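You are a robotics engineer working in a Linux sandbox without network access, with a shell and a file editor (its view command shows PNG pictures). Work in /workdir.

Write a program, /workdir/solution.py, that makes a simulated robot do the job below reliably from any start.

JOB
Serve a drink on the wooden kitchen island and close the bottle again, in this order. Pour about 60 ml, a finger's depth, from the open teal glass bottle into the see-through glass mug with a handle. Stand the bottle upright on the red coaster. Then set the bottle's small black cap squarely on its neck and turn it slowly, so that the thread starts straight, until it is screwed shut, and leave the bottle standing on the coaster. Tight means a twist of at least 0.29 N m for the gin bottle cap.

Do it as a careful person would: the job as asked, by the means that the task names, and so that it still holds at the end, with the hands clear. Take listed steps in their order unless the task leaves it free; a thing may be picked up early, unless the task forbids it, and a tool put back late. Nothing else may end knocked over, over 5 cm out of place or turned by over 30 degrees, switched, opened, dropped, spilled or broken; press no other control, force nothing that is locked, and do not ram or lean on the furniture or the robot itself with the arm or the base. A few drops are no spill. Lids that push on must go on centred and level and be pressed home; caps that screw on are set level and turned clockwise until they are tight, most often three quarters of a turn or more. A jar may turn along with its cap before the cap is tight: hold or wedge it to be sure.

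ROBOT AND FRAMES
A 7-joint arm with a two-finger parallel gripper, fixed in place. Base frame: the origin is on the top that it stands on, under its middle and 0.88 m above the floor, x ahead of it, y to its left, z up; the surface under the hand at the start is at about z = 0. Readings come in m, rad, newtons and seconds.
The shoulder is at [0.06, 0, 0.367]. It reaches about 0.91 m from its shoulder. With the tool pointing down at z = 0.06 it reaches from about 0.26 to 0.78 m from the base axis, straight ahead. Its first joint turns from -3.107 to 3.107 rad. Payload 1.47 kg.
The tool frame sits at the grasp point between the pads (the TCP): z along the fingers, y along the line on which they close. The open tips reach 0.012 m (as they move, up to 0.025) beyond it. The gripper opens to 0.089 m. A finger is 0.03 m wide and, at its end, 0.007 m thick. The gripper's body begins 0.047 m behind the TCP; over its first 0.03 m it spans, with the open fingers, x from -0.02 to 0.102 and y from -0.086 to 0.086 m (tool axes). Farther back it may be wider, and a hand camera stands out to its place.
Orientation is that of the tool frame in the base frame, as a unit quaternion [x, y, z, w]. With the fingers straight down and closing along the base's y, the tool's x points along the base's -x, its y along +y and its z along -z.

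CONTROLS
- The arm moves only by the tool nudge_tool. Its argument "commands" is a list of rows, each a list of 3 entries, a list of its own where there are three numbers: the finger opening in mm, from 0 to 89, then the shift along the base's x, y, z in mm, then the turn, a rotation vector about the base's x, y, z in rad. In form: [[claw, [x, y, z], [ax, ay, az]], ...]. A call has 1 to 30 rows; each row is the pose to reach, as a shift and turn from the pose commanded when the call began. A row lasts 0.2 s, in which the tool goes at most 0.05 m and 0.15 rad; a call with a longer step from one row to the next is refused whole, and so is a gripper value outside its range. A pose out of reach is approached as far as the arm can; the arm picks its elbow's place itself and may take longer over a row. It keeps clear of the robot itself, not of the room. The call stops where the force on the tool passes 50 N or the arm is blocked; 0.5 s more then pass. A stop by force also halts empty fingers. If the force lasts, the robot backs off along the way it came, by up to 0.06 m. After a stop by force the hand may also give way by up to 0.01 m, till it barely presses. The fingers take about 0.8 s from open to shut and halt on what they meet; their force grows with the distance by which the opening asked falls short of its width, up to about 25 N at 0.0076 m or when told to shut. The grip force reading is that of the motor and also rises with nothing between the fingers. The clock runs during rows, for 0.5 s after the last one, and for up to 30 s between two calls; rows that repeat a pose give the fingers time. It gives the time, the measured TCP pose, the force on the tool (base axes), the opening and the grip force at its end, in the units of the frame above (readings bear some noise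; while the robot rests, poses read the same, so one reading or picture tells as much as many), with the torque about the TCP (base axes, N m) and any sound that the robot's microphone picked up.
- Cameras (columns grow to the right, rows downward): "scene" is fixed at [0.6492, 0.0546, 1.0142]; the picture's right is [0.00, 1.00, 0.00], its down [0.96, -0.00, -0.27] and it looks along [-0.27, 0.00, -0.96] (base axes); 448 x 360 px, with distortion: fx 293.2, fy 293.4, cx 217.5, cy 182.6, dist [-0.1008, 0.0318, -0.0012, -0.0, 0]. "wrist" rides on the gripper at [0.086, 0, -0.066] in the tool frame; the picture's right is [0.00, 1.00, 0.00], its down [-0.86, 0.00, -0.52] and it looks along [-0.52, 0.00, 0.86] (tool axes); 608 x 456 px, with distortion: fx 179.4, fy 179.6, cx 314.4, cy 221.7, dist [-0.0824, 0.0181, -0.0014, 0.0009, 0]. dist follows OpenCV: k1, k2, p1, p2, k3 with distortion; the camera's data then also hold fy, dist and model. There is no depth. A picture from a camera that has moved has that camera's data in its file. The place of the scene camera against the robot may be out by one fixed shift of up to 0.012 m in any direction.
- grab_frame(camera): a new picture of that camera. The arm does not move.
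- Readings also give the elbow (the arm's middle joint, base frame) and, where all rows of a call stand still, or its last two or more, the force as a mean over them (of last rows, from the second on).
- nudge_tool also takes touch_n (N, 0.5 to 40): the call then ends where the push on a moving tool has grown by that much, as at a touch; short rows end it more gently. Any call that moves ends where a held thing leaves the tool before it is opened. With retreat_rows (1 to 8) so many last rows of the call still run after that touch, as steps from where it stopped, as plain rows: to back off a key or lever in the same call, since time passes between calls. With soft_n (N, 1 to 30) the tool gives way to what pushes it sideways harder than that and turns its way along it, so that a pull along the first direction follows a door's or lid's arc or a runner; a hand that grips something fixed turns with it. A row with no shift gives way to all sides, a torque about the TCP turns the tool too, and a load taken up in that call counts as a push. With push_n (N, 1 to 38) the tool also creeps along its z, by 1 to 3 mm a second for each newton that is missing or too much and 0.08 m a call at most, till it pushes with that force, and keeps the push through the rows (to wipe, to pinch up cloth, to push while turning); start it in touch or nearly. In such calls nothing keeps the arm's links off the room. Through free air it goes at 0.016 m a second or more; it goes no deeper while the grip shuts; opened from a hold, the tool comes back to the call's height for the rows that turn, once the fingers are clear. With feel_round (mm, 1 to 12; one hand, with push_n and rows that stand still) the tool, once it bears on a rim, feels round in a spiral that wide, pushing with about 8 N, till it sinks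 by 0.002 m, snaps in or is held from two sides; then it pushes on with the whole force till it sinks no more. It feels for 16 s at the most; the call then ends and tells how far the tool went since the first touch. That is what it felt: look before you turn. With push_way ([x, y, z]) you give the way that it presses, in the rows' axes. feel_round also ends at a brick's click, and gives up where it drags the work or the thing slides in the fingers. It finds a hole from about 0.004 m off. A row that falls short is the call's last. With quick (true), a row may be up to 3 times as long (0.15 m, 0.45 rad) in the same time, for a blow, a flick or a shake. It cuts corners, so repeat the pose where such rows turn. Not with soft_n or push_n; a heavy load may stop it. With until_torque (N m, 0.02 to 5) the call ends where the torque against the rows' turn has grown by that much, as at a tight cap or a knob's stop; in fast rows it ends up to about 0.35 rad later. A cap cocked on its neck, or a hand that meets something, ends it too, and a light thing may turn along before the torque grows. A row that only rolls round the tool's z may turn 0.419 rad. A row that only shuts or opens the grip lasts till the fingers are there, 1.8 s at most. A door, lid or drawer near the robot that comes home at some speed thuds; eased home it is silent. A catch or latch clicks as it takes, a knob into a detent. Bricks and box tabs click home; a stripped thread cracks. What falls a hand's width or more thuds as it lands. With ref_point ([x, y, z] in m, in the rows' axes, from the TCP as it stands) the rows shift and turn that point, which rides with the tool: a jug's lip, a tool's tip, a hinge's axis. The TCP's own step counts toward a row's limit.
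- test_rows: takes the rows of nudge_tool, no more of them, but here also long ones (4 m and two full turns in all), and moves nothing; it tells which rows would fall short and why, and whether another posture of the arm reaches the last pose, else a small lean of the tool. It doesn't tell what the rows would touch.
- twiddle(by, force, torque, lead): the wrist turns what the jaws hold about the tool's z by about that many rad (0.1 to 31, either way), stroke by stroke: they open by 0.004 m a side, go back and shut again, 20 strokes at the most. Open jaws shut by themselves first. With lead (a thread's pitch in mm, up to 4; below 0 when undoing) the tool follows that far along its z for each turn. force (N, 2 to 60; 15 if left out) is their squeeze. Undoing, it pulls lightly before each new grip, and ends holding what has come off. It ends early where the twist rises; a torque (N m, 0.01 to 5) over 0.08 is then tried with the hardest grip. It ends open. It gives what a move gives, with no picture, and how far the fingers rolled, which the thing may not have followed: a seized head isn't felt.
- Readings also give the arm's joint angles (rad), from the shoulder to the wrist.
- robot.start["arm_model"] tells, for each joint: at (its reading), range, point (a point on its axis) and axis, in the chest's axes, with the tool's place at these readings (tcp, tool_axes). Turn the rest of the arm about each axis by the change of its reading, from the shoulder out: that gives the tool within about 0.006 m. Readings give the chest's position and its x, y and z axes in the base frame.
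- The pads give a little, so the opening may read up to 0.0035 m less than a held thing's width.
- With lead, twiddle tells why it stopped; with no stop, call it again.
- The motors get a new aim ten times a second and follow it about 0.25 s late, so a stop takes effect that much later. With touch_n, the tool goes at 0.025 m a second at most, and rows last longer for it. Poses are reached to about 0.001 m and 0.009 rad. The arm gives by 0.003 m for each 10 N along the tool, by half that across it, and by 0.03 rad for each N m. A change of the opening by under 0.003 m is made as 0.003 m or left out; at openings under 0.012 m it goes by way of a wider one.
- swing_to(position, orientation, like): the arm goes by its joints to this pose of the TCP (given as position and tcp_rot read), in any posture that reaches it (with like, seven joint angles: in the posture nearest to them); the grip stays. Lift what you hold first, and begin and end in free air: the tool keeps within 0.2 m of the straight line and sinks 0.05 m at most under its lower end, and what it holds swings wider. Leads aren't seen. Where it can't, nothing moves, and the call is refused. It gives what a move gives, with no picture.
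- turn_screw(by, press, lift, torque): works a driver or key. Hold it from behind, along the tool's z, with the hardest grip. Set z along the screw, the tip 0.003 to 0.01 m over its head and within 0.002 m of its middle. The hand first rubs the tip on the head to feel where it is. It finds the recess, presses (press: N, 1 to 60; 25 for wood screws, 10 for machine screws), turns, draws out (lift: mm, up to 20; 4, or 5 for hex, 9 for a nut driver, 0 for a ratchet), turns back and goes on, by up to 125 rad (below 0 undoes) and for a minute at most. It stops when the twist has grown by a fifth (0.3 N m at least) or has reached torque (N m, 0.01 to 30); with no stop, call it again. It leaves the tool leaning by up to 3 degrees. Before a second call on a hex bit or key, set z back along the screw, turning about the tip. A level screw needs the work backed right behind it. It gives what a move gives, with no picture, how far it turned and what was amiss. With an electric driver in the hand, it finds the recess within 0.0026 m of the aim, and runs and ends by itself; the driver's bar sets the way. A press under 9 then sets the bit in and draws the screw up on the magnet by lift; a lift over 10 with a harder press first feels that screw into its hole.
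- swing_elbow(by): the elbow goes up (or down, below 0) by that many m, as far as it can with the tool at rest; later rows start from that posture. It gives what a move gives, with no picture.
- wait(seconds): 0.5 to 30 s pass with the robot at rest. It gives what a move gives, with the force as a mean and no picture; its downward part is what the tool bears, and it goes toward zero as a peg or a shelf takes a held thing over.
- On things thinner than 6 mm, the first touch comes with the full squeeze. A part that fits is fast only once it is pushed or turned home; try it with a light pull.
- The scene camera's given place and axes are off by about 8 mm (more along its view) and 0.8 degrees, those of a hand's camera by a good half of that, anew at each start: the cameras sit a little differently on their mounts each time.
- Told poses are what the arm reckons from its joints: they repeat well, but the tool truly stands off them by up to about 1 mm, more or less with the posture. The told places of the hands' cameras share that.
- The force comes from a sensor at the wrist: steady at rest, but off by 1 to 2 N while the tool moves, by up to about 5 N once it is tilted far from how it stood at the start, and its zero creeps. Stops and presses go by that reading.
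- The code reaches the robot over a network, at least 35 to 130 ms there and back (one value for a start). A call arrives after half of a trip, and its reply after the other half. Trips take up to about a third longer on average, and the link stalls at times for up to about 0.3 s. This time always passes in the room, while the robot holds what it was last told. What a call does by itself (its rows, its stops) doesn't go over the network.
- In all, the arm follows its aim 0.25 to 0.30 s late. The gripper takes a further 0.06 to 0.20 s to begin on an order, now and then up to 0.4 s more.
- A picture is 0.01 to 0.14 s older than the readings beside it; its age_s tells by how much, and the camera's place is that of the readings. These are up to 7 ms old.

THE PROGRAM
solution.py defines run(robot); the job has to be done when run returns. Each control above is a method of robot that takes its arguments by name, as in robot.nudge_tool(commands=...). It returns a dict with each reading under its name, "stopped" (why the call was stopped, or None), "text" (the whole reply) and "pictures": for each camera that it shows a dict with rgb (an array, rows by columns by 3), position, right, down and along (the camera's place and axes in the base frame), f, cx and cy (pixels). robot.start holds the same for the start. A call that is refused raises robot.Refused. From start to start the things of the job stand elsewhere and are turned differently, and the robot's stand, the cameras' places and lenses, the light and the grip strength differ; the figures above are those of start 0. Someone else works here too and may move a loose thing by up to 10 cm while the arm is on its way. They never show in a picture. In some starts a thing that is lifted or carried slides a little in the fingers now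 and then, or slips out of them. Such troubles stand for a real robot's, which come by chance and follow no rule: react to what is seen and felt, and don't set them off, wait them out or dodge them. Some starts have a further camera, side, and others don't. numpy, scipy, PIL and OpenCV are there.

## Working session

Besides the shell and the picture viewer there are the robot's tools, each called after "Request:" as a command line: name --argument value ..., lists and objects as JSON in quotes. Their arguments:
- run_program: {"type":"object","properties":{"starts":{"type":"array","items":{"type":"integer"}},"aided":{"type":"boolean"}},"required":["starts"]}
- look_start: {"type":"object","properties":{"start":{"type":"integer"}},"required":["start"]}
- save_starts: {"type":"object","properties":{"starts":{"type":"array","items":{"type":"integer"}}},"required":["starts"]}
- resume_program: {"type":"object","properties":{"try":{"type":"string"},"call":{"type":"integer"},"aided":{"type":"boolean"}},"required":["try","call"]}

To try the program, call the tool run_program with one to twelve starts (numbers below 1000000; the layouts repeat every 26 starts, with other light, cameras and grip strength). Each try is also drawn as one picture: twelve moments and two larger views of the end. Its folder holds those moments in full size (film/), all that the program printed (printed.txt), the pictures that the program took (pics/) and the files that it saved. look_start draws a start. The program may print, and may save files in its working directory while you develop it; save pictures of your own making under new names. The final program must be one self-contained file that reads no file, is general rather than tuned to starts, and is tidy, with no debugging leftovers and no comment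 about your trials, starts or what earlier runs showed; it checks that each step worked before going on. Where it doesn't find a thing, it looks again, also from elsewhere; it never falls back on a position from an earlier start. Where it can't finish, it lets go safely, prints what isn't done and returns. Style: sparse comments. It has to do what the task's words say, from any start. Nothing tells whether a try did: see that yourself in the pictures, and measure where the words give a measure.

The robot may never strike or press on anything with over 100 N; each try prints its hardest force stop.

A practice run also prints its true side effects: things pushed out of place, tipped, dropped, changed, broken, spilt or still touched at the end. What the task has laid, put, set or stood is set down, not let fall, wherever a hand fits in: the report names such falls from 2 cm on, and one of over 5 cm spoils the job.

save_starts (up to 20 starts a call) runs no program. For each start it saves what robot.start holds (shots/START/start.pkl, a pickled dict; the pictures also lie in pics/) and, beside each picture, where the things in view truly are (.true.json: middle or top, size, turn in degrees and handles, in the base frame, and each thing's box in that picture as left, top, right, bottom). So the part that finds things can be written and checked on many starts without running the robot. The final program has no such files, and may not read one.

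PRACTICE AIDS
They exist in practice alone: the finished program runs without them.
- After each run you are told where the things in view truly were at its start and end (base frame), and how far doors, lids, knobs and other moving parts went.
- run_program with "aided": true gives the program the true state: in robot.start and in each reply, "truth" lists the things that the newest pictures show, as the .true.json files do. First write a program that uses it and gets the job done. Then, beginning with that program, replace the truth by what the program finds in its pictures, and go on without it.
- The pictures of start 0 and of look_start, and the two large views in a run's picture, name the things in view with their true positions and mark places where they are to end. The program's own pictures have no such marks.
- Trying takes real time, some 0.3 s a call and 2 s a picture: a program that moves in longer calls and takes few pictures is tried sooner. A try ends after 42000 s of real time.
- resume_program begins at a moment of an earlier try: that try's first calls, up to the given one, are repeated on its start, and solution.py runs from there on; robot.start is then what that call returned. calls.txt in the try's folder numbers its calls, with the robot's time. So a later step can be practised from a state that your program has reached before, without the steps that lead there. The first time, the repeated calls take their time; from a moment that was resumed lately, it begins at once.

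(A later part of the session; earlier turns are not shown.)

```bash
cd /workdir && cat src/f_job.py
```

```text
GRASP_Z, CARRY_Z, HIGH_Z, CAP_CARRY_Z = 0.118, 0.27, 0.36, 0.31
DRINK_N = 0.58
TIGHT_NM, PRESS_N = 0.3, 37
SURVEY_SCORE = {"coaster": 0.5, "bottle": 0.4, "cap": 0.54, "mug": 0.48}
SURVEY_POSES = ((0.4, -0.08, -1.1), (0.62, -0.08, -1.1), (0.3, -0.08, -1.7), (0.72, 0.0, -1.1), (0.5, 0.02, -1.1))
TAKE_LEAN, LEAVE_LEAN = -0.45, 1.12
CAP_CLAW = 66
STEPS = ("pour the drink", "stand the bottle on the coaster", "set the cap on", "screw the cap shut")
POUR, STAND, CAP_ON, SCREW = STEPS


class Job:
    def __init__(self, robot):
        self.arm = Arm(robot)
        self.eyes = Eyes(self.arm)
        self.room = None
        self.place = {}
        self.done = set()
        self.poured = self.threaded = 0.0
        self.holding = self.cap_pose = None
        self.ring = self.first_ring = self.weight = None

    def work(self):
        self.survey()
        if STAND not in self.done:
            self.take_bottle()
            if POUR not in self.done:
                self.pour()
            self.stand_bottle()
        if CAP_ON not in self.done:
            self.set_cap(*self.take_cap())
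        self.screw_cap()
        self.tighten()

    # Planning

    def posts(self, *names):
        sizes = {"bottle": [(0.05, 0.19), (0.025, 0.255)], "mug": [(0.04, 0.1), (0.06, 0.085)]}
        return [(self.place[name], *size) for name in names for size in sizes[name]]

    def choose(self, options, posts=(), with_bottle=False):
        """Of (cost, choice, poses) options, the choice whose poses suit the arm best."""
        best = (np.inf, None)
        for cost, choice, poses in sorted(options, key=lambda option: option[0]):
            extra = 0
            for pose in poses:
                joints = self.arm.posture(*pose) if cost + extra < best[0] else None
                gap = -1 if joints is None else self.room.clearance(*self.arm.balls(joints, with_bottle), posts)
                if gap < -0.01:
                    break
                strain = max(0, abs(joints[6]) - 2.8) + abs(joints[2]) + max(0, 1.2 - joints[3]) / 2
                extra = max(extra, 3 * strain + 40 * max(0, 0.04 - gap))
            else:
                best = min(best, (cost + extra, choice), key=lambda pair: pair[0])
        if best[1] is None:
            raise Failed("there is no free way for the arm")
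        return best[1]

    def side_way(self, spot):
        """The yaw from which to hold a bottle standing at spot, and how far to draw back from it."""
        options = []
        for yaw in np.arange(-2.6, 0.05, 0.1) + self.room.yaw:
            for back in (0.17, 0.12, 0.075):
                poses = [(at(spot, z) - by * level(yaw), sideways(yaw))
                         for by, z in ((0, GRASP_Z), (back, GRASP_Z), (back, HIGH_Z))]
                options.append((0.5 * abs(yaw - self.room.yaw + 1.3) + 15 * (0.17 - back), (yaw, back), poses))
        return self.choose(options, self.posts("mug"))

    def rise(self):
        position = self.arm.position
        if position[2] < HIGH_Z - 0.02:
            reach = np.hypot(position[0] - 0.06, position[1])
            self.arm.follow([(at(position, HIGH_Z) - max(0, reach - 0.7) * level(bearing(position)), self.arm.axes)])

    # Finding things

    def locate(self, score, views, near, reach, z=0.0, step=0.006, avoid=()):
        """The spot on the island's free strip where a shape fits best, and its score in the three best views."""
        def fit(spots, gap):
            feet = self.room.point(*spots.T, z)
            free = (spots[:, 1] > 0) & (spots[:, 1] < 0.32)
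            for spot in avoid:
                free &= np.linalg.norm(feet[:, :2] - spot, axis=1) > 0.06
            return np.where(free, np.sort([score(view, feet, gap) for view in views], 0)[-3:].mean(0), -1)

        centre = near[:2] @ self.room.along[:2], self.room.inset(near)
        spot, value = search(fit, centre, reach, step, step / 6)
        return self.room.point(*spot)[:2], value

    def survey(self):
        """Looks along the island from its side, from more and more places till all is found."""
        self.rise()
        self.room = self.room or self.eyes.island()
        names = ["coaster"] * (not self.bottle_z()) + ["bottle"] + ["cap"] * (CAP_ON not in self.done) + ["mug"]
        views = [self.eyes.wrist()]
        for count, (ahead, inset, turn) in enumerate(SURVEY_POSES):
            poses = [(self.room.point(ahead, inset, 0.4), leaning(self.room.yaw + turn + 0.2 * k, 0.9))
                     for k in range(6)]
            self.arm.swing(*self.choose([(0.3 * k, pose, [pose]) for k, pose in enumerate(poses)]))
            views.append(self.eyes.wrist())
            missing = self.find_all(names, views, 1.03 - 0.03 * count) if count else True
            if not missing:
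                return
        raise Failed(f"the {missing} is not to be seen")

    def find_all(self, names, views, strictness):
        """Finds the things in the wrist views and the scene; tells the first that is missing."""
        scene, found = self.eyes.scene(), {}
        for name in names:
            spot, value = self.locate(SCORES[name], views if name == "coaster" else views + [scene],
                                      self.room.point(0.55, 0.16), (0.42, 0.16), step=0.007,
                                      avoid=found.values() if name == "mug" else ())
            if value < strictness * SURVEY_SCORE[name]:
                return name
            found[name] = spot
            if name == "coaster":
                seen, value = self.locate(coaster_score, [scene], spot, 0.054)
                if value > 0.6:
                    self.eyes.scene_shift += at(spot - seen, 0)
                    scene = scene.placed(scene.position + at(spot - seen, 0), scene.axes)
        self.place.update(found)

    def refind(self, name, views, least, z=0.0, needed=True):
        """Looks for a thing near where it was; tells how far it has gone."""
        was = self.place[name]
        spot, value = self.locate(SCORES[name], views, was, 0.13, z, 0.005)
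        if value > least:
            self.place[name] = spot
        elif needed and np.linalg.norm(spot - was) > 0.012:
            raise Failed(f"the {name} is not where it was")
        return np.linalg.norm(self.place[name] - was)

    def bottle_z(self):
        on_coaster = self.place and np.linalg.norm(self.place["bottle"] - self.place["coaster"]) < 0.045
        return COASTER_Z if on_coaster else 0.0

    def check_standing(self, within):
        if np.linalg.norm(self.place["bottle"] - self.place["coaster"]) > within:
            self.done.discard(STAND)
            raise Failed("the bottle is off the middle of the coaster")

    # The bottle

    def take_bottle(self):
        arm, eyes = self.arm, self.eyes
        for _ in range(4):
            yaw, back = self.side_way(self.place["bottle"])
            axes, way, z = sideways(yaw), level(yaw), self.bottle_z()
            self.rise()
            arm.swing(at(self.place["bottle"], HIGH_Z) - back * way, axes)
            scene = [eyes.scene()]
            if max(self.refind(name, scene, 0.6, needed=False) for name in ("bottle", "mug")) > 0.03:
                continue
            arm.move(at(self.place["bottle"], GRASP_Z) - back * way, axes)
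            if self.refind("bottle", [eyes.wrist()], 0.25, z) > 0.03:
                continue
            arm.settle(at(self.place["bottle"], GRASP_Z + z) - 0.08 * way, axes, 0.002)
            if self.refind("bottle", [eyes.wrist()], 0.25, z) < 0.012:
                break
        else:
            raise Failed("the bottle does not stay in its place")
        grasp = at(self.place["bottle"], GRASP_Z + z)
        arm.settle(grasp - 0.055 * way, axes)
        arm.feel(grasp, axes, 4, 0.008)
        if np.linalg.norm(arm.position - grasp) > 0.006:
            raise Failed("the fingers did not get round the bottle")
        empty = arm.force[2]
        arm.grip(0)
        if not 0.076 < arm.width < 0.086:
            raise Failed("the bottle was not grasped")
        self.holding = "bottle"
        self.ring = self.first_ring = eyes.held_ring(np.array([RING_Z - GRASP_Z, 0, 0]))
        arm.move(grasp + 0.02 * UP, axes, pace=0.005)
        self.weight = empty - arm.force[2]
        self.check_hold(0.008)

    def check_hold(self, slide=np.inf):
        """Sees how the bottle sits in the fingers now."""
        if self.arm.width < 0.076:
            raise Failed("the bottle slipped out")
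        self.ring = self.eyes.held_ring(self.ring)
        if self.slid() > slide:
            raise Failed("the bottle slid in the fingers")

    def slid(self):
        return self.first_ring[0] - self.ring[0]

    def lift(self):
        self.arm.move(at(self.arm.position, CARRY_Z + self.slid()), pace=0.02)

    def carry(self, position, yaw, roll):
        """Takes the bottle to another pose, turning it about the point that suits the arm."""
        axes, options = self.arm.axes, []
        yaw0 = yaw + wrapped(heading(axes[:, 2]) - yaw)
        for lever in (0.0, 0.1, 0.2, 0.3):
            start = np.r_[self.arm.position - lever * level(yaw0), yaw0, self.arm.roll]
            poses = [(step[:3] + lever * level(step[3]), sideways(*step[3:]))
                     for step in np.linspace(start, np.r_[position - lever * level(yaw), yaw, roll], 7)[1:]]
            options.append((lever, poses, poses[:-1]))
        self.arm.travel(self.choose(options, with_bottle=True), pace=0.025, turn=0.1)

    def upright_pose(self, foot, yaw):
        """The tool pose that stands the bottle upright on foot, as it sits in the fingers now."""
        pitch = np.arctan2(self.ring[2] - self.first_ring[2], self.ring[0])
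        axes = sideways(yaw) @ rot([0, pitch, 0])
        return foot + RING_Z * UP - axes @ self.ring, axes

    def set_down(self, spot, z, yaw, back):
        arm = self.arm
        self.check_hold()
        position, axes = self.upright_pose(at(spot, z + 0.04), yaw)
        if arm.position[2] > position[2] + 0.01:
            arm.travel([(at(position, arm.position[2]), axes), (position, axes)], pace=0.02)
            self.check_hold()
            arm.move(*self.upright_pose(at(spot, z + 0.03), yaw), pace=0.01)
        position, axes = self.upright_pose(at(spot, z - 0.015), yaw)
        if not arm.feel(position, axes, 5):
            raise Failed("nothing was felt under the bottle")
        self.place["bottle"] = spot
        self.draw_back(back)

    def draw_back(self, by):
        arm = self.arm
        arm.grip(89)
        self.holding = None
        start, way = arm.position, arm.axes[:, 2] * [1, 1, 0]
        arm.move(start - 0.06 * way, pace=0.012)
        arm.move(start - by * way)

    def stand_bottle(self):
        self.check_hold()
        self.lift()
        for _ in range(4):
            yaw, back = self.side_way(self.place["coaster"])
            self.carry(at(self.place["coaster"], CARRY_Z + self.slid()) - min(back, 0.1) * level(yaw), yaw, 0)
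            if self.refind("coaster", [self.eyes.scene()], 0.55) < 0.03:
                break
        self.set_down(self.place["coaster"], COASTER_Z, yaw, back)
        self.refind("bottle", [self.eyes.wrist()], 0.25, COASTER_Z)
        self.check_standing(0.012)
        self.done.add(STAND)

    # Pouring

    def pour_pose(self, yaw, tilt):
        axes = sideways(yaw, tilt)
        lip = self.ring + [NECK_TOP - RING_Z, -NECK_RADIUS, 0]
        position = at(self.place["mug"], 0.112) - 0.018 * level(yaw + np.pi / 2) - axes @ lip
        position[2] = max(position[2], 0.125 + 0.1 * max(0, 1.3 - tilt))
        return position, axes

    def watch_pose(self):
        """A pose on the way to the mug from which the wrist camera sees it beside the bottle."""
        options = []
        for turn in np.arange(-3.0, -1.5, 0.1):
            for back in (0.1, 0.05):
                yaw = self.room.yaw + turn
                position = at(self.place["mug"], 0.24) - 0.1 * level(yaw + np.pi / 2) - back * level(yaw)
                options.append((abs(turn + 2.6) + 6 * (0.1 - back), (position, yaw), [(position, sideways(yaw, 0.9))]))
        return self.choose(options, with_bottle=True)

    def pour_way(self):
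        options = [(abs(turn + 2.6), yaw, [self.pour_pose(yaw, tilt) for tilt in (1.3, 1.8, 0.9)])
                   for turn in np.arange(-3.6, -1.9, 0.1) for yaw in [turn + self.room.yaw]]
        return self.choose(options, with_bottle=True)

    def pour(self):
        arm, eyes = self.arm, self.eyes
        for _ in range(4):
            self.lift()
            self.check_hold(0.02)
            self.carry(*self.watch_pose(), 0.9)
            self.check_hold(0.028)
            if self.refind("mug", [eyes.wrist(), eyes.scene()], 0.38) > 0.03:
                continue
            yaw = self.pour_way()
            self.carry(at(self.pour_pose(yaw, 0.9)[0], 0.24), yaw, 0.9)
            arm.move(*self.pour_pose(yaw, 0.9), pace=0.015)
            if self.refind("mug", [eyes.wrist(), eyes.scene()], 0.48, needed=False) < 0.02:
                break
        else:
            raise Failed("the mug does not stay in its place")
        self.check_hold(0.032)
        try:
            self.meter(yaw)
        finally:
            arm.follow([self.pour_pose(yaw, tilt) for tilt in np.arange(arm.roll - 0.1, 0.85, -0.1)], turn=0.12)

    def meter(self, yaw):
        """Tips the bottle step by step till it runs briskly, and rests till the drink is out."""
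        arm, flow = self.arm, Flow(1.655 - 0.065 * (self.weight - 7))
        wanted, before = DRINK_N - self.poured, self.poured
        arm.travel([self.pour_pose(yaw, tilt) for tilt in np.linspace(0.9, min(flow.likely - 0.1, 1.55), 4)],
                   pace=0.02, turn=0.07)
        flow.tip(arm.time, arm.roll)
        self.check_hold(0.035)
        while (to_go := flow.time_for(wanted) - arm.time) > 1.05:
            if flow.rested > 2 and to_go > 5.5:
                if arm.roll > 2.3:
                    raise Failed("the bottle has run dry")
                arm.move(*self.pour_pose(yaw, np.clip(flow.tilt_for(1.7 * wanted), arm.roll + 0.01, arm.roll + 0.07)))
                flow.tip(arm.time, arm.roll)
            flow.weighed(*arm.weigh())
            self.poured = before + flow.odds @ flow.by(arm.time)
        time.sleep(max(to_go, 0))
        self.done.add(POUR)

    # The cap

    def cap_way(self, spot):
        options = []
        for lean in (0.0, 0.2, 0.35, 0.5, 0.65, 0.8, LEAVE_LEAN):
            for aside in np.arange(-1.75, 1.8, 0.25):
                axes = leaning(bearing(spot) + aside, lean)
                poses = [(at(spot, z), axes) for z in (0.03 if lean < 0.6 else 0.09, 0.12, 0.21, CAP_CARRY_Z)]
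                options.append((2 * lean + 0.3 * abs(aside), (bearing(spot) + aside, lean), poses))
        return self.choose(options, self.posts("mug", "bottle"))

    def cap_end(self, views, lines):
        """The way that the cap's closed end points, along the line that fits best."""
        sight = views[-1].position - at(self.place["cap"], 0)
        fits = [cap_fit(views, self.place["cap"], line * np.copysign(1, line @ sight)) for line in lines]
        _, self.place["cap"], end = max(fits, key=lambda fit: fit[0])
        return end

    def come_over_cap(self, axes):
        self.rise()
        self.arm.swing(at(self.place["cap"], HIGH_Z) - 0.06 * level(bearing(self.place["cap"])), axes)
        self.arm.claw = CAP_CLAW
        self.arm.move(at(self.place["cap"], CAP_CARRY_Z), axes)

    def turning_spot(self):
        """A spot near the cap, and a yaw, with room for a quarter turn."""
        spot, room = self.place["cap"], self.room
        spots = [spot] + [room.point(ahead, inset)[:2] for ahead in np.arange(0.35, 0.7, 0.04) for inset in (0.07, 0.13)]
        options = [(10 * np.linalg.norm(to - spot) + abs(turn + 1.3), (to, room.yaw + turn),
                    [tip_pose(*to, room.yaw + turn, lean, up) for up in (0, 0.28) for lean in (LEAVE_LEAN, TAKE_LEAN)])
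                   for to in spots for turn in (-1.3, -1.7, -0.9)]
        return self.choose(options, self.posts("mug", "bottle"))

    def turning_way(self, end):
        """Steps (x, y, yaw, lean) that give the cap a quarter turn, or else take it to where they can."""
        spot, (to, yaw), options = self.place["cap"], self.turning_spot(), []
        for turn in ALL_ROUND[::2]:
            take, askew = (yaw, 0) if end[2] else (heading(end), 8 * abs(np.sin(2 * turn)))
            take += turn
            ways = [(3 * lean + askew + cost, leave, lean, lean) for lean in (0, 0.4, 0.8, LEAVE_LEAN)
                    for cost, leave in ((0, yaw if end[2] else yaw + turn), (4, take), (5, yaw))]
            if end[2] < 0 or end[2] == turn == 0:
                ways.append((-1.5, yaw, TAKE_LEAN, LEAVE_LEAN))
            for cost, leave, first, last in ways:
                yaws = bearing(spot) + wrapped(np.array([take, leave]) - bearing(spot))
                steps = np.linspace([*spot, yaws[0], first], [*to, yaws[1], last], 6)
                poses = [tip_pose(*steps[0], up) for up in (0, 0.28)] + [tip_pose(*step, 0.025) for step in steps]
                options.append((cost + 0.3 * np.ptp(yaws), steps, poses))
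        return self.choose(options, self.posts("mug", "bottle"))

    def turn_cap(self, end):
        """Brings a cap that is hard to reach, lies or is upside down one step nearer to standing ready."""
        arm = self.arm
        for _ in range(2):
            steps = self.turning_way(end)
            yaw, lean = steps[0, 2:]
            self.come_over_cap(leaning(yaw, lean))
            arm.settle(*tip_pose(*steps[0], 0.035), 0.002)
            if abs(end @ level(yaw)) < 0.5 or self.cap_end([self.eyes.wrist()], [end]) @ end > 0:
                break
            end = -end
        steps[0, :2] = self.place["cap"] + (0.0045 if lean < 0 and not end[2] else 0.008 * max(lean, 0)) * level(yaw)[:2]
        if arm.feel(*tip_pose(*steps[0]), 4):
            raise Failed("the fingers did not get round the cap")
        arm.grip(0)
        self.check_cap(0.02, 0.044)
        arm.travel([tip_pose(*step, 0.025) for step in steps], pace=0.012, turn=0.1)
        arm.feel(*tip_pose(*steps[-1], -0.006), 3, 0.003)
        self.place["cap"] = steps[-1, :2]
        arm.grip(CAP_CLAW)

    def take_cap(self):
        """Tells where the cap's foot is in the tool frame, and the lean at which the tool holds it level."""
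        arm, eyes = self.arm, self.eyes
        for _ in range(8):
            yaw, lean = self.cap_way(self.place["cap"])
            axes = leaning(yaw, lean)
            self.come_over_cap(axes)
            far = eyes.wrist()
            if self.refind("cap", [far], 0.33) > 0.02:
                continue
            arm.move(at(self.place["cap"], 0.09), axes, pace=0.03)
            near = eyes.wrist()
            if self.refind("cap", [near], 0.27) > 0.02:
                continue
            end = self.cap_end([far, near], [UP, *level(ALL_ROUND / 2)])
            if end[2] > 0 and lean < 0.6:
                break
            self.turn_cap(end)
        else:
            raise Failed("the cap does not stand ready")
        arm.settle(at(self.place["cap"], 0.055), axes, 0.0015)
        if arm.feel(at(self.place["cap"], 0.026 + 0.008 * lean), axes, 4):
            raise Failed("the fingers did not get round the cap")
        self.place["cap"] = self.locate(cap_score, [eyes.wrist()], self.place["cap"], 0.012, step=0.002)[0]
        foot = axes.T @ (at(self.place["cap"], 0) - arm.position) * [1, 0, 1]
        arm.grip(0)
        self.holding = "cap"
        self.cap_pose = arm.position, axes
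        self.check_cap()
        arm.move(arm.position + 0.02 * UP, axes, pace=0.005)
        arm.move(self.way_up(axes), axes, pace=0.03)
        self.check_cap()
        return foot, lean

    def way_up(self, axes):
        """Where to lift the cap to: towards the bottle, if there is room."""
        start = self.arm.position
        towards, options = level(heading(self.place["bottle"] - start[:2])), []
        for by in (0.0, 0.05, 0.1):
            top = at(start, CAP_CARRY_Z) + by * towards
            options.append((-10 * by, top, [(point, axes) for point in np.linspace(start, top, 6) if by]))
        return self.choose(options, self.posts("mug", "bottle"))

    def check_cap(self, least=0.031, most=0.037):
        if not least < self.arm.width < most:
            raise Failed("the cap is not between the fingers")

    def find_neck(self, foot, axes):
        arm, ahead = self.arm, axes[:, 0] * [1, 1, 0] / np.hypot(*axes[:2, 0])
        for _ in range(4):
            position = at(self.place["bottle"], COASTER_Z + NECK_TOP + 0.015) - axes @ foot - 0.035 * ahead
            arm.move(at(position, CAP_CARRY_Z), axes, pace=0.03)
            arm.settle(position, axes, 0.002)
            self.check_cap()
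            view = [self.eyes.wrist()]
            if self.refind("bottle", view, 0.3, COASTER_Z) < 0.012:
                self.check_standing(0.025)
                return self.locate(neck_score, view, self.place["bottle"], 0.007, COASTER_Z, 0.001)[0]
        raise Failed("the bottle does not stay in its place")

    def rim_contact(self, foot):
        """Presses lightly; tells where the rim bears on the cap, from the middle of the cap's foot."""
        arm, force, torque = self.arm, self.arm.force, self.arm.torque
        press = -0.003 * UP - 0.0005 * level(bearing(arm.position))
        arm.nudge([(press * share, (0, 0, 0)) for share in (0.33, 0.67, 1, 1, 1)])
        force = arm.force - force
        return np.cross(UP, arm.torque - torque - np.cross(arm.axes @ foot, force))[:2] / max(force[2], 4)

    def set_cap(self, foot, lean):
        """Lowers the level cap on the neck; where it meets the rim, lifts it and tries further to that side."""
        arm, axes = self.arm, leaning(bearing(self.place["bottle"]), lean)
        aim = at(self.find_neck(foot, axes), COASTER_Z + NECK_TOP) - axes @ foot
        guesses, rim = grid(aim, 0.006, 0.0002), aim[2]
        odds = (1 + np.sum((guesses - aim[:2]) ** 2, axis=1) / 0.003 ** 2) ** -4
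        for _ in range(20):
            arm.move(at(guesses[odds.argmax()], aim[2] + 0.012), axes, pace=0.015)
            if not any(arm.feel(at(arm.position, aim[2] - depth), axes, force, 0.002)
                       for depth, force in ((0.008, 2), (0.034, 3))):
                raise Failed("the neck was not felt")
            if arm.position[2] < rim - 0.012:
                break
            rim, ways = max(rim, arm.position[2]), guesses - arm.position[:2]
            apart = np.linalg.norm(ways, axis=1) + 1e-6
            odds *= 1 - 0.9 * np.exp(-(apart / 0.0006) ** 4)
            odds *= 1.05 + np.tanh(ways @ self.rim_contact(foot) / apart / 0.008)
            arm.move(at(arm.position, aim[2] + 0.015), axes, pace=0.006)
        else:
            raise Failed("the cap did not go over the neck")
        self.place["bottle"] = (arm.position + arm.axes @ foot)[:2]
        arm.grip(55)
        self.holding, self.threaded = None, 0.0
        self.done.add(CAP_ON)
        arm.move(at(arm.position, CAP_CARRY_Z), axes, pace=0.015)

    def find_top(self):
        """Finds the capped bottle from above; a place that agrees with the picture stays as it was felt."""
        arm, felt = self.arm, self.place["bottle"]
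        for _ in range(4):
            yaw = bearing(self.place["bottle"])
            position, axes = at(self.place["bottle"], 0.32) - 0.05 * level(yaw), leaning(yaw, 0)
            if np.linalg.norm(arm.position - position) > 0.15:
                arm.swing(at(position, HIGH_Z), axes)
            arm.move(position, axes)
            if self.refind("bottle", [self.eyes.wrist()], 0.3, COASTER_Z) < 0.012:
                if np.linalg.norm(self.place["bottle"] - felt) < 0.005:
                    self.place["bottle"] = felt
                return self.check_standing(0.025)
        raise Failed("the bottle does not stay in its place")

    def over_bottle(self, z, spin):
        """Points the tool straight down at the cap, with the last joint at this angle."""
        arm, spot = self.arm, self.place["bottle"]
        arm.spin_to(spin)
        axes = leaning(heading(arm.axes[:, 0]), 0)
        arm.settle(at(spot, z), axes)
        return axes

    def screw_cap(self):
        arm = self.arm
        self.find_top()
        arm.move(at(self.place["bottle"], 0.3))
        axes = self.over_bottle(0.285, -2.7)
        arm.settle(at(self.place["bottle"], 0.257), axes)
        arm.grip(0)
        if 0.02 < arm.width < 0.031:
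            self.done.discard(CAP_ON)
        self.check_cap()
        arm.nudge([((0, 0, 0), (0, 0, 0))] * 6, push_n=5)
        height, spin = arm.position[2], arm.joints[6]
        stuck = any(arm.nudge([((0, 0, 0), (0, 0, -rate * k)) for k in range(1, count + 1)], push_n=5, until_torque=0.2)
                    for rate, count in ((0.05, 28), (0.1, 20), (0.1, 16)))
        if stuck and self.threaded + height - arm.position[2] < 0.0012:
            arm.spin_to(max(spin - 0.3, -3), 0.1)
            raise Failed("the thread did not start straight")
        self.threaded += height - arm.position[2]
        arm.grip(89)

    def tighten(self):
        """Presses the palm on the cap, so that the bottle cannot spin, and turns."""
        arm, spot = self.arm, self.place["bottle"]
        axes = self.over_bottle(0.22, -1.5)
        arm.weigh()
        zero = arm.torque[2]
        if not arm.feel(at(spot, 0.195), axes, 3, 0.002):
            raise Failed("the cap was not felt")
        out = level(bearing(spot))
        shifted, tipped = np.zeros(3), np.zeros(3)
        for _ in range(5):
            depth = np.clip((PRESS_N - arm.force[2]) / 1600, -0.009, 0.009)
            shift = at(spot - arm.position[:2], -depth) - 0.25 * depth * out
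            tip = np.cross(arm.axes[:, 2], -UP) + 0.9 * depth * np.cross(UP, out)
            arm.nudge([(shift * k / 3, tip * k / 3) for k in (1, 2, 3)])
            shifted, tipped = shifted + shift, tipped + tip
        tight = 0
        while tight < 4 and arm.joints[6] < 2.5:
            if arm.nudge([((0, 0, 0), rot(tipped) @ -UP * 0.05 * k) for k in (1, 2, 3)]):
                break
            tight += arm.torque[2] - zero > TIGHT_NM
        arm.nudge([(-shifted * k / 6, -tipped * k / 6) for k in range(1, 7)])
        arm.move(at(arm.position, 0.3), pace=0.02)
        if tight < 4:
            raise Failed("the cap did not come tight")
        self.done.add(SCREW)
        self.over_bottle(0.32, 0.0)
        self.find_top()

    def let_go(self):
        """Puts back what the hand holds and takes the hand clear."""
        arm = self.arm
        if self.holding == "bottle" and arm.width > 0.07:
            self.place["bottle"] = spot = self.place["coaster" if POUR in self.done else "bottle"]
            yaw, back = self.side_way(spot)
            if np.linalg.norm(arm.position[:2] - spot) > 0.02 or arm.axes[2, 0] < 0.97:
                self.lift()
                self.carry(at(spot, CARRY_Z + self.slid()), yaw, 0)
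            self.set_down(spot, self.bottle_z(), heading(arm.axes[:, 2]), back)
        elif self.holding == "cap" and arm.width > 0.02 and arm.position[2] > 0.04:
            position, axes = self.cap_pose
            arm.travel([(at(arm.position, CAP_CARRY_Z), arm.axes), (at(position, CAP_CARRY_Z), axes),
                        (position + 0.025 * UP, axes)], pace=0.025)
            arm.feel(position - 0.004 * UP, axes, 3)
        elif arm.axes[2, 2] > -0.4 and np.linalg.norm(arm.position[:2] - self.place["bottle"]) < 0.075:
            self.draw_back(0.075)
        arm.grip(max(arm.claw, CAP_CLAW))
        self.holding = None
        self.rise()
        arm.grip(89)


def run(robot):
    job, troubles = Job(robot), []
    while len(troubles) < 16:
        try:
            job.work()
            return
        except (Failed, robot.Refused) as trouble:
            print("Trouble:", trouble)
            troubles.append(str(trouble))
        try:
            job.let_go()
        except (Failed, robot.Refused) as trouble:
            print("Trouble in letting go:", trouble)
        if troubles.count(troubles[-1]) > 3 and "left the tool" not in troubles[-1]:
            break
    print("Not done:", "; ".join(step for step in STEPS if step not in job.done))
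```

```bash
cd /workdir && cat src/a_geo.py src/b_arm.py src/c_view.py
```

```text
"""Pour a drink into the mug, stand the bottle on the coaster and screw its cap on."""
import copy
import time

import cv2
import numpy as np
from scipy.spatial.transform import Rotation

UP = np.array([0.0, 0.0, 1.0])
ALL_ROUND = np.arange(32) * np.pi / 16

# Shapes, as (radius, height) from the foot upwards.
BOTTLE = [(0.0394, 0.005), (0.0394, 0.168), (0.0143, 0.2095)]
MUG = [(0.038, 0.0), (0.038, 0.1)]
CAP = [(0.0175, 0.0), (0.0175, 0.024)]
NECK_RADIUS, NECK_TOP, RING_Z = 0.0135, 0.243, 0.217
COASTER_Z = 0.006


class Failed(Exception):
    pass


def rot(vector):
    return Rotation.from_rotvec(vector).as_matrix()


def rotvec(matrix):
    return Rotation.from_matrix(matrix).as_rotvec()


def level(angle):
    return np.stack([np.cos(angle), np.sin(angle), 0.0 * angle], -1)


def at(xy, z):
    return np.array([xy[0], xy[1], z])


def heading(way):
    return np.arctan2(way[1], way[0])


def wrapped(angle):
    return (angle + np.pi) % (2 * np.pi) - np.pi


def bearing(xy):
    return np.arctan2(xy[1], xy[0] - 0.06)


def leaning(yaw, lean):
    """Tool axes: fingers down, tipped by lean towards yaw, the camera on that side."""
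    z = np.sin(lean) * level(yaw) - np.cos(lean) * UP
    x = np.cos(lean) * level(yaw) + np.sin(lean) * UP
    return np.c_[x, np.cross(z, x), z]


def sideways(yaw, roll=0.0):
    """Tool axes: fingers level along yaw, the camera on top, then rolled to the left."""
    return leaning(yaw, np.pi / 2) @ rot([0, 0, -roll])


def tip_pose(x, y, yaw, lean, up=0.0):
    """The tool pose in which the fingers, shut on the cap, end just over this spot of the top, or higher by up."""
    axes = leaning(yaw, lean)
    return np.array([x, y, 0.0025 + 0.015 * abs(np.sin(lean)) + up]) - 0.023 * axes[:, 2], axes


def grid(centre, half, step):
    span = np.arange(-half, half + step / 2, step)
    return np.stack(np.meshgrid(span, span), -1).reshape(-1, 2) + np.asarray(centre)[:2]

# Balls (x, y, z, radius) that cover the hand and a held bottle, in the tool frame.
HAND_BALLS = np.array([
    [0, 0, -0.25, 0.06], [0, 0, -0.20, 0.055], [0, 0, -0.16, 0.05], [0, 0, -0.12, 0.045],
    [0, 0.04, -0.085, 0.04], [0, -0.04, -0.085, 0.04], [0, 0.06, -0.04, 0.025],
    [0, -0.06, -0.04, 0.025], [0, 0.045, -0.005, 0.017], [0, -0.045, -0.005, 0.017], [0.075, 0, -0.07, 0.035]])
BOTTLE_BALLS = np.array([[x, 0, 0, 0.047] for x in (-0.10, -0.06, -0.02, 0.02)])


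class Arm:
    """The robot's readings and moves, and a model of its joints for planning."""

    def __init__(self, robot):
        self.robot = robot
        self.reading = robot.start
        self.claw = 89
        model = robot.start["arm_model"]
        chest = np.array(robot.start["chest position"])
        self.zero = np.array(model["at"])
        self.range = np.array(model["range"])
        self.pivots = np.array(model["point"]) + chest
        self.hinges = np.array(model["axis"]) / np.linalg.norm(model["axis"], axis=1)[:, None]
        self.tool = np.array(model["tcp"]) + chest, rot(rotvec(np.array(model["tool_axes"]).T))

    position = property(lambda self: np.array(self.reading["position"]))
    axes = property(lambda self: Rotation.from_quat(self.reading["tcp_rot"]).as_matrix())
    roll = property(lambda self: np.arctan2(self.axes[2, 1], self.axes[2, 0]))
    time = property(lambda self: self.reading["time_s"])
    joints = property(lambda self: np.array(self.reading["joint angles"]))
    width = property(lambda self: self.reading["gripper_width"])
    force = property(lambda self: np.array(self.reading["wrist_force"]))
    torque = property(lambda self: np.array(self.reading["wrist_torque"]))

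    def chain(self, joints):
        turns = rot(self.hinges * (joints - self.zero)[:, None])
        axes, shift, pivots, hinges = np.eye(3), np.zeros(3), [], []
        for turn, pivot, hinge in zip(turns, self.pivots, self.hinges):
            pivots.append(axes @ pivot + shift)
            hinges.append(axes @ hinge)
            shift = shift + axes @ (pivot - turn @ pivot)
            axes = axes @ turn
        return axes @ self.tool[0] + shift, axes @ self.tool[1], np.array(pivots), np.array(hinges)

    def solve(self, position, axes, seed):
        """Joint angles near seed that reach the pose with room to spare, or None."""
        joints, (low, high) = np.array(seed, float), (self.range + [0.06, -0.06]).T
        for _ in range(40):
            tcp, now, pivots, hinges = self.chain(joints)
            error = np.r_[position - tcp, 0.3 * rotvec(axes @ now.T)]
            if np.linalg.norm(error) < 5e-4:
                return joints if np.linalg.norm(pivots[4] - pivots[1]) < 0.644 else None
            jacobian = np.vstack([np.cross(hinges, tcp - pivots).T, 0.3 * hinges.T])
            for _ in range(2):
                step = jacobian.T @ np.linalg.solve(jacobian @ jacobian.T + 1e-4 * np.eye(6), error)
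                jacobian[:, (joints >= high) & (step > 0) | (joints <= low) & (step < 0)] = 0
            joints = np.clip(joints + step * min(1, 0.3 / np.abs(step).max()), low, high)
        return None

    def posture(self, position, axes):
        """Joint angles with the elbow up and the wrist above the line of the fingers."""
        facing = bearing(position - 0.25 * axes[:, 2])
        if axes[2, 2] > -0.4:
            aside = (facing - heading(axes[:, 2]) + 1) % (2 * np.pi) - 1
            roll = np.arctan2(axes[2, 1], axes[2, 0])
            seed = [facing, 0.9, 0, 1.6, 0.9 * (aside - np.pi), 0.8 + 0.5 * aside, 2.8 - roll]
        else:
            seed = [bearing(position), 0.1, 0, 1.9, 0, 1.0, wrapped(facing - heading(axes[:, 0]))]
        return self.solve(position, axes, seed)

    def balls(self, joints, with_bottle):
        tcp, axes, pivots, hinges = self.chain(joints)
        held = np.vstack([HAND_BALLS, BOTTLE_BALLS]) if with_bottle else HAND_BALLS
        forearm = pivots[4] - np.outer(np.linspace(0, 0.32, 9), hinges[4])
        return np.vstack([tcp + held[:, :3] @ axes.T, forearm]), np.r_[held[:, 3], 0.07, [0.055] * 8]

    def nudge(self, steps, **options):
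        """Runs (shift, turn) rows; tells whether the call was stopped."""
        rows = [[self.claw, (1000 * np.asarray(shift, float)).tolist(), np.asarray(turn, float).tolist()]
                for shift, turn in steps]
        self.reading = self.robot.nudge_tool(commands=rows, **options)
        return bool(self.reading["stopped"])

    def follow(self, poses, pace=0.04, turn=0.14, **options):
        """Goes through the poses; tells whether it was stopped on the way."""
        path, (last, last_axes) = [], (self.position, self.axes)
        for position, axes in poses:
            shift, twist = position - last, rotvec(axes @ last_axes.T)
            count = int(max(np.linalg.norm(shift) / pace, np.linalg.norm(twist) / turn)) + 1
            path += [(last + shift * k / count, rot(twist * k / count) @ last_axes) for k in range(1, count + 1)]
            last, last_axes = position, axes
        path += [] if options else path[-1:]
        origin, size = (self.position, self.axes), min(30, int(2.9 / turn))
        for first in range(0, len(path), size):
            part = path[first:first + size]
            if self.nudge([(p - origin[0], rotvec(a @ origin[1].T)) for p, a in part], **options):
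                return True
            origin = part[-1]
        return False

    def travel(self, poses, **speeds):
        if self.follow(poses, **speeds) or np.linalg.norm(self.position - poses[-1][0]) > 0.015:
            raise Failed(self.reading["stopped"] or "the arm fell short of a move")

    def move(self, position, axes=None, **speeds):
        self.travel([(position, self.axes if axes is None else axes)], **speeds)

    def settle(self, position, axes, within=0.0008):
        self.move(position, axes)
        for _ in range(3):
            if np.linalg.norm(self.position - position) > within:
                self.move(position, axes)

    def feel(self, position, axes, force, pace=0.004):
        """Goes slowly to the pose; tells whether it touched something first."""
        return self.follow([(position, axes)], pace=pace, touch_n=force)

    def spin_to(self, angle, rate=0.35):
        """Turns the last joint to this angle."""
        by = angle - self.joints[6]
        count = min(30, int(abs(by) / rate) + 1)
        self.nudge([((0, 0, 0), self.axes[:, 2] * by * k / count) for k in range(1, count + 1)])

    def swing(self, position, axes):
        joints = self.posture(position, axes)
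        if joints is None:
            raise Failed("a pose is out of reach")
        for _ in range(3):
            try:
                self.reading = self.robot.swing_to(position=position.tolist(), like=joints.tolist(),
                                                   orientation=Rotation.from_matrix(axes).as_quat().tolist())
                break
            except self.robot.Refused:
                self.move(*self.chain((self.joints + joints) / 2)[:2])
        if np.linalg.norm(self.position - position) > 0.015:
            raise Failed("the arm fell short of a swing")

    def grip(self, opening):
        self.claw = opening
        self.nudge([((0, 0, 0), (0, 0, 0))] * 2)

    def weigh(self, seconds=0.5):
        """The time and the weight that the tool bears."""
        self.reading = self.robot.wait(seconds=seconds)
        return self.time, -self.reading["mean force"][2]


class Room:
    """The island's edge, and what the arm has to keep clear of."""

    def __init__(self, yaw, offset):
        self.yaw, self.offset = yaw, offset
        self.along, self.out = level(yaw), level(yaw + np.pi / 2)

    def point(self, ahead, inset, z=0.0):
        return np.multiply.outer(ahead, self.along) + np.multiply.outer(self.offset - inset, self.out) + z * UP

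    def inset(self, points):
        return self.offset - points[..., :2] @ self.out[:2]

    def clearance(self, centres, radii, posts):
        """The least gap to upright posts (xy, radius, height), the robot's stand and the kitchen things."""
        z, inset = centres[:, 2], self.inset(centres)
        gaps = [np.linalg.norm(np.maximum(centres - [0.14, 0.23, 0.11], 0), axis=1)]
        for start, height in ((0.26, 0.14), (0.40, 0.42)):
            gaps.append(np.hypot(np.maximum(start - inset, 0), np.maximum(z - height, 0)))
        for xy, radius, height in [*posts, ((0.03, 0), 0.11, 0.45), ((-0.1, 0.18), 0.04, 1.0)]:
            aside = np.linalg.norm(centres[:, :2] - xy, axis=1) - radius
            gaps.append(np.hypot(np.maximum(aside, 0), np.maximum(z - height, 0)))
        over_top = np.hypot(np.minimum(inset, 0), np.maximum(z, 0)) - radii
        return min((np.array(gaps) - radii).min(), 3 * over_top.min())



class View:
    """A picture, as the logarithm of its colours, with its camera."""

    def __init__(self, data):
        self.log = np.log(cv2.GaussianBlur(data["rgb"].astype(np.float32), (0, 0), 0.6) + 12)
        self.axes = np.array([data["right"], data["down"], data["along"]], float).T
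        self.position = np.array(data["position"], float)
        self.focal = np.array([data["f"], data.get("fy", data["f"])])
        self.centre = np.array([data["cx"], data["cy"]])
        self.dist = data.get("dist", np.zeros(5))

    def placed(self, position, axes):
        view = copy.copy(self)
        view.position, view.axes = position, axes
        return view

    def pixels(self, points):
        local = (points - self.position) @ self.axes
        x, y = np.moveaxis(np.clip(local[..., :2] / np.maximum(local[..., 2:], 1e-6), -4, 4), -1, 0)
        k1, k2, p1, p2, k3 = self.dist
        r = x * x + y * y
        gain = 1 + r * (k1 + r * (k2 + r * k3))
        bent = [x * gain + 2 * p1 * x * y + p2 * (r + 2 * x * x), y * gain + 2 * p2 * x * y + p1 * (r + 2 * y * y)]
        return np.stack(bent, -1) * self.focal + self.centre

    def colours(self, points):
        u, v = np.moveaxis(self.pixels(points).astype(np.float32), -1, 0)
        return cv2.remap(self.log, u, v, cv2.INTER_LINEAR, borderValue=(np.nan,) * 3)

    def sides(self, points, normals, gap):
        """The colours just inside and just outside an outline."""
        pixel = np.linalg.norm(points - self.position, axis=-1, keepdims=True) / self.focal[0]
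        offset = np.maximum(gap, 1.2 * pixel) * normals / np.linalg.norm(normals, axis=-1, keepdims=True)
        return self.colours(points - offset), self.colours(points + offset)

    def rim(self, feet, radius, height, angles):
        """Points of level circles, and their outward normals across the line of sight."""
        radial = level(angles)
        points = feet[:, None] + np.expand_dims(radius, -1) * radial + np.expand_dims(height, -1) * UP
        sight = points - self.position
        lift = -np.sign(sight[..., 2:]) * np.sum(radial * sight, -1, keepdims=True)
        return points, radial * np.abs(sight[..., 2:]) + lift * UP

    def outline(self, feet, profile):
        """Points and normals on the silhouettes of round things, and which of them show."""
        towards = self.position - feet
        facing = np.arctan2(towards[:, 1:2], towards[:, :1])
        distance = np.hypot(towards[:, 1:2], towards[:, :1])
        share = np.linspace(0.06, 0.94, 8)
        parts, before = [], 0 * facing
        for (r0, z0), (r1, z1) in zip(profile, profile[1:]):
            slope = (r1 - r0) / (z1 - z0)
            grazing = np.arccos(np.clip((r0 + slope * (towards[:, 2:] - z0)) / distance, -1, 1))
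            for side in (-1, 1):
                flank = self.rim(feet, r0 + (r1 - r0) * share, z0 + (z1 - z0) * share, facing + side * grazing)[0]
                normals = level(facing + side * grazing + 0 * share) - slope * UP
                parts.append((flank, normals, np.repeat(np.sin(grazing) > 0.05, 8, 1)))
                arc = self.rim(feet, r0, z0, facing + side * (before + (grazing - before) * share))
                parts.append((*arc, np.repeat(grazing - before > 0.05, 8, 1)))
            before = grazing
        top = self.rim(feet, *profile[-1], facing + np.pi + (np.pi - before) * np.linspace(-0.95, 0.95, 16))
        parts.append((*top, np.repeat(before < 3, 16, 1)))
        return [np.concatenate(part, 1) for part in zip(*parts)]


def search(score, centre, half, step, finest):
    """The parameters near centre at which score(candidates, step) is highest, from coarse to fine."""
    centre, half = np.array(centre, float), np.array(half, float) * np.ones(len(centre))
    while True:
        spans = [step * np.arange(-count, count + 1) for count in np.round(half / step)]
        candidates = centre + np.stack(np.meshgrid(*spans), -1).reshape(-1, len(centre))
        values = np.concatenate([score(candidates[k:k + 4000], step) for k in range(0, len(candidates), 4000)])
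        centre = candidates[values.argmax()]
        if step <= finest:
            return centre, values.max()
        half, step = np.minimum(half, 2 * step), step / 2.5


def finger_edges():
    """Points on the outline of the open fingers and their outward normals, in the tool frame."""
    edges = [((-0.015, 0.0444, -0.014), (-0.015, 0.0444, 0.009), (0, -1, 0), 8),
             ((-0.012, 0.0444, 0.012), (0.011, 0.0444, 0.012), (0, -1, 0), 8),
             ((0.015, 0.0464, 0.012), (0.015, 0.0504, 0.012), (0.8, 0, 0.6), 5),
             ((0.015, 0.0516, 0.010), (0.015, 0.0516, 0.001), (0, 1, 0), 6)]
    points = np.vstack([np.linspace(start, end, count) for start, end, _, count in edges])
    normals = np.vstack([[normal] * count for _, _, normal, count in edges])
    return np.vstack([points, points * [1, -1, 1]]), np.vstack([normals, normals * [1, -1, 1]])
```

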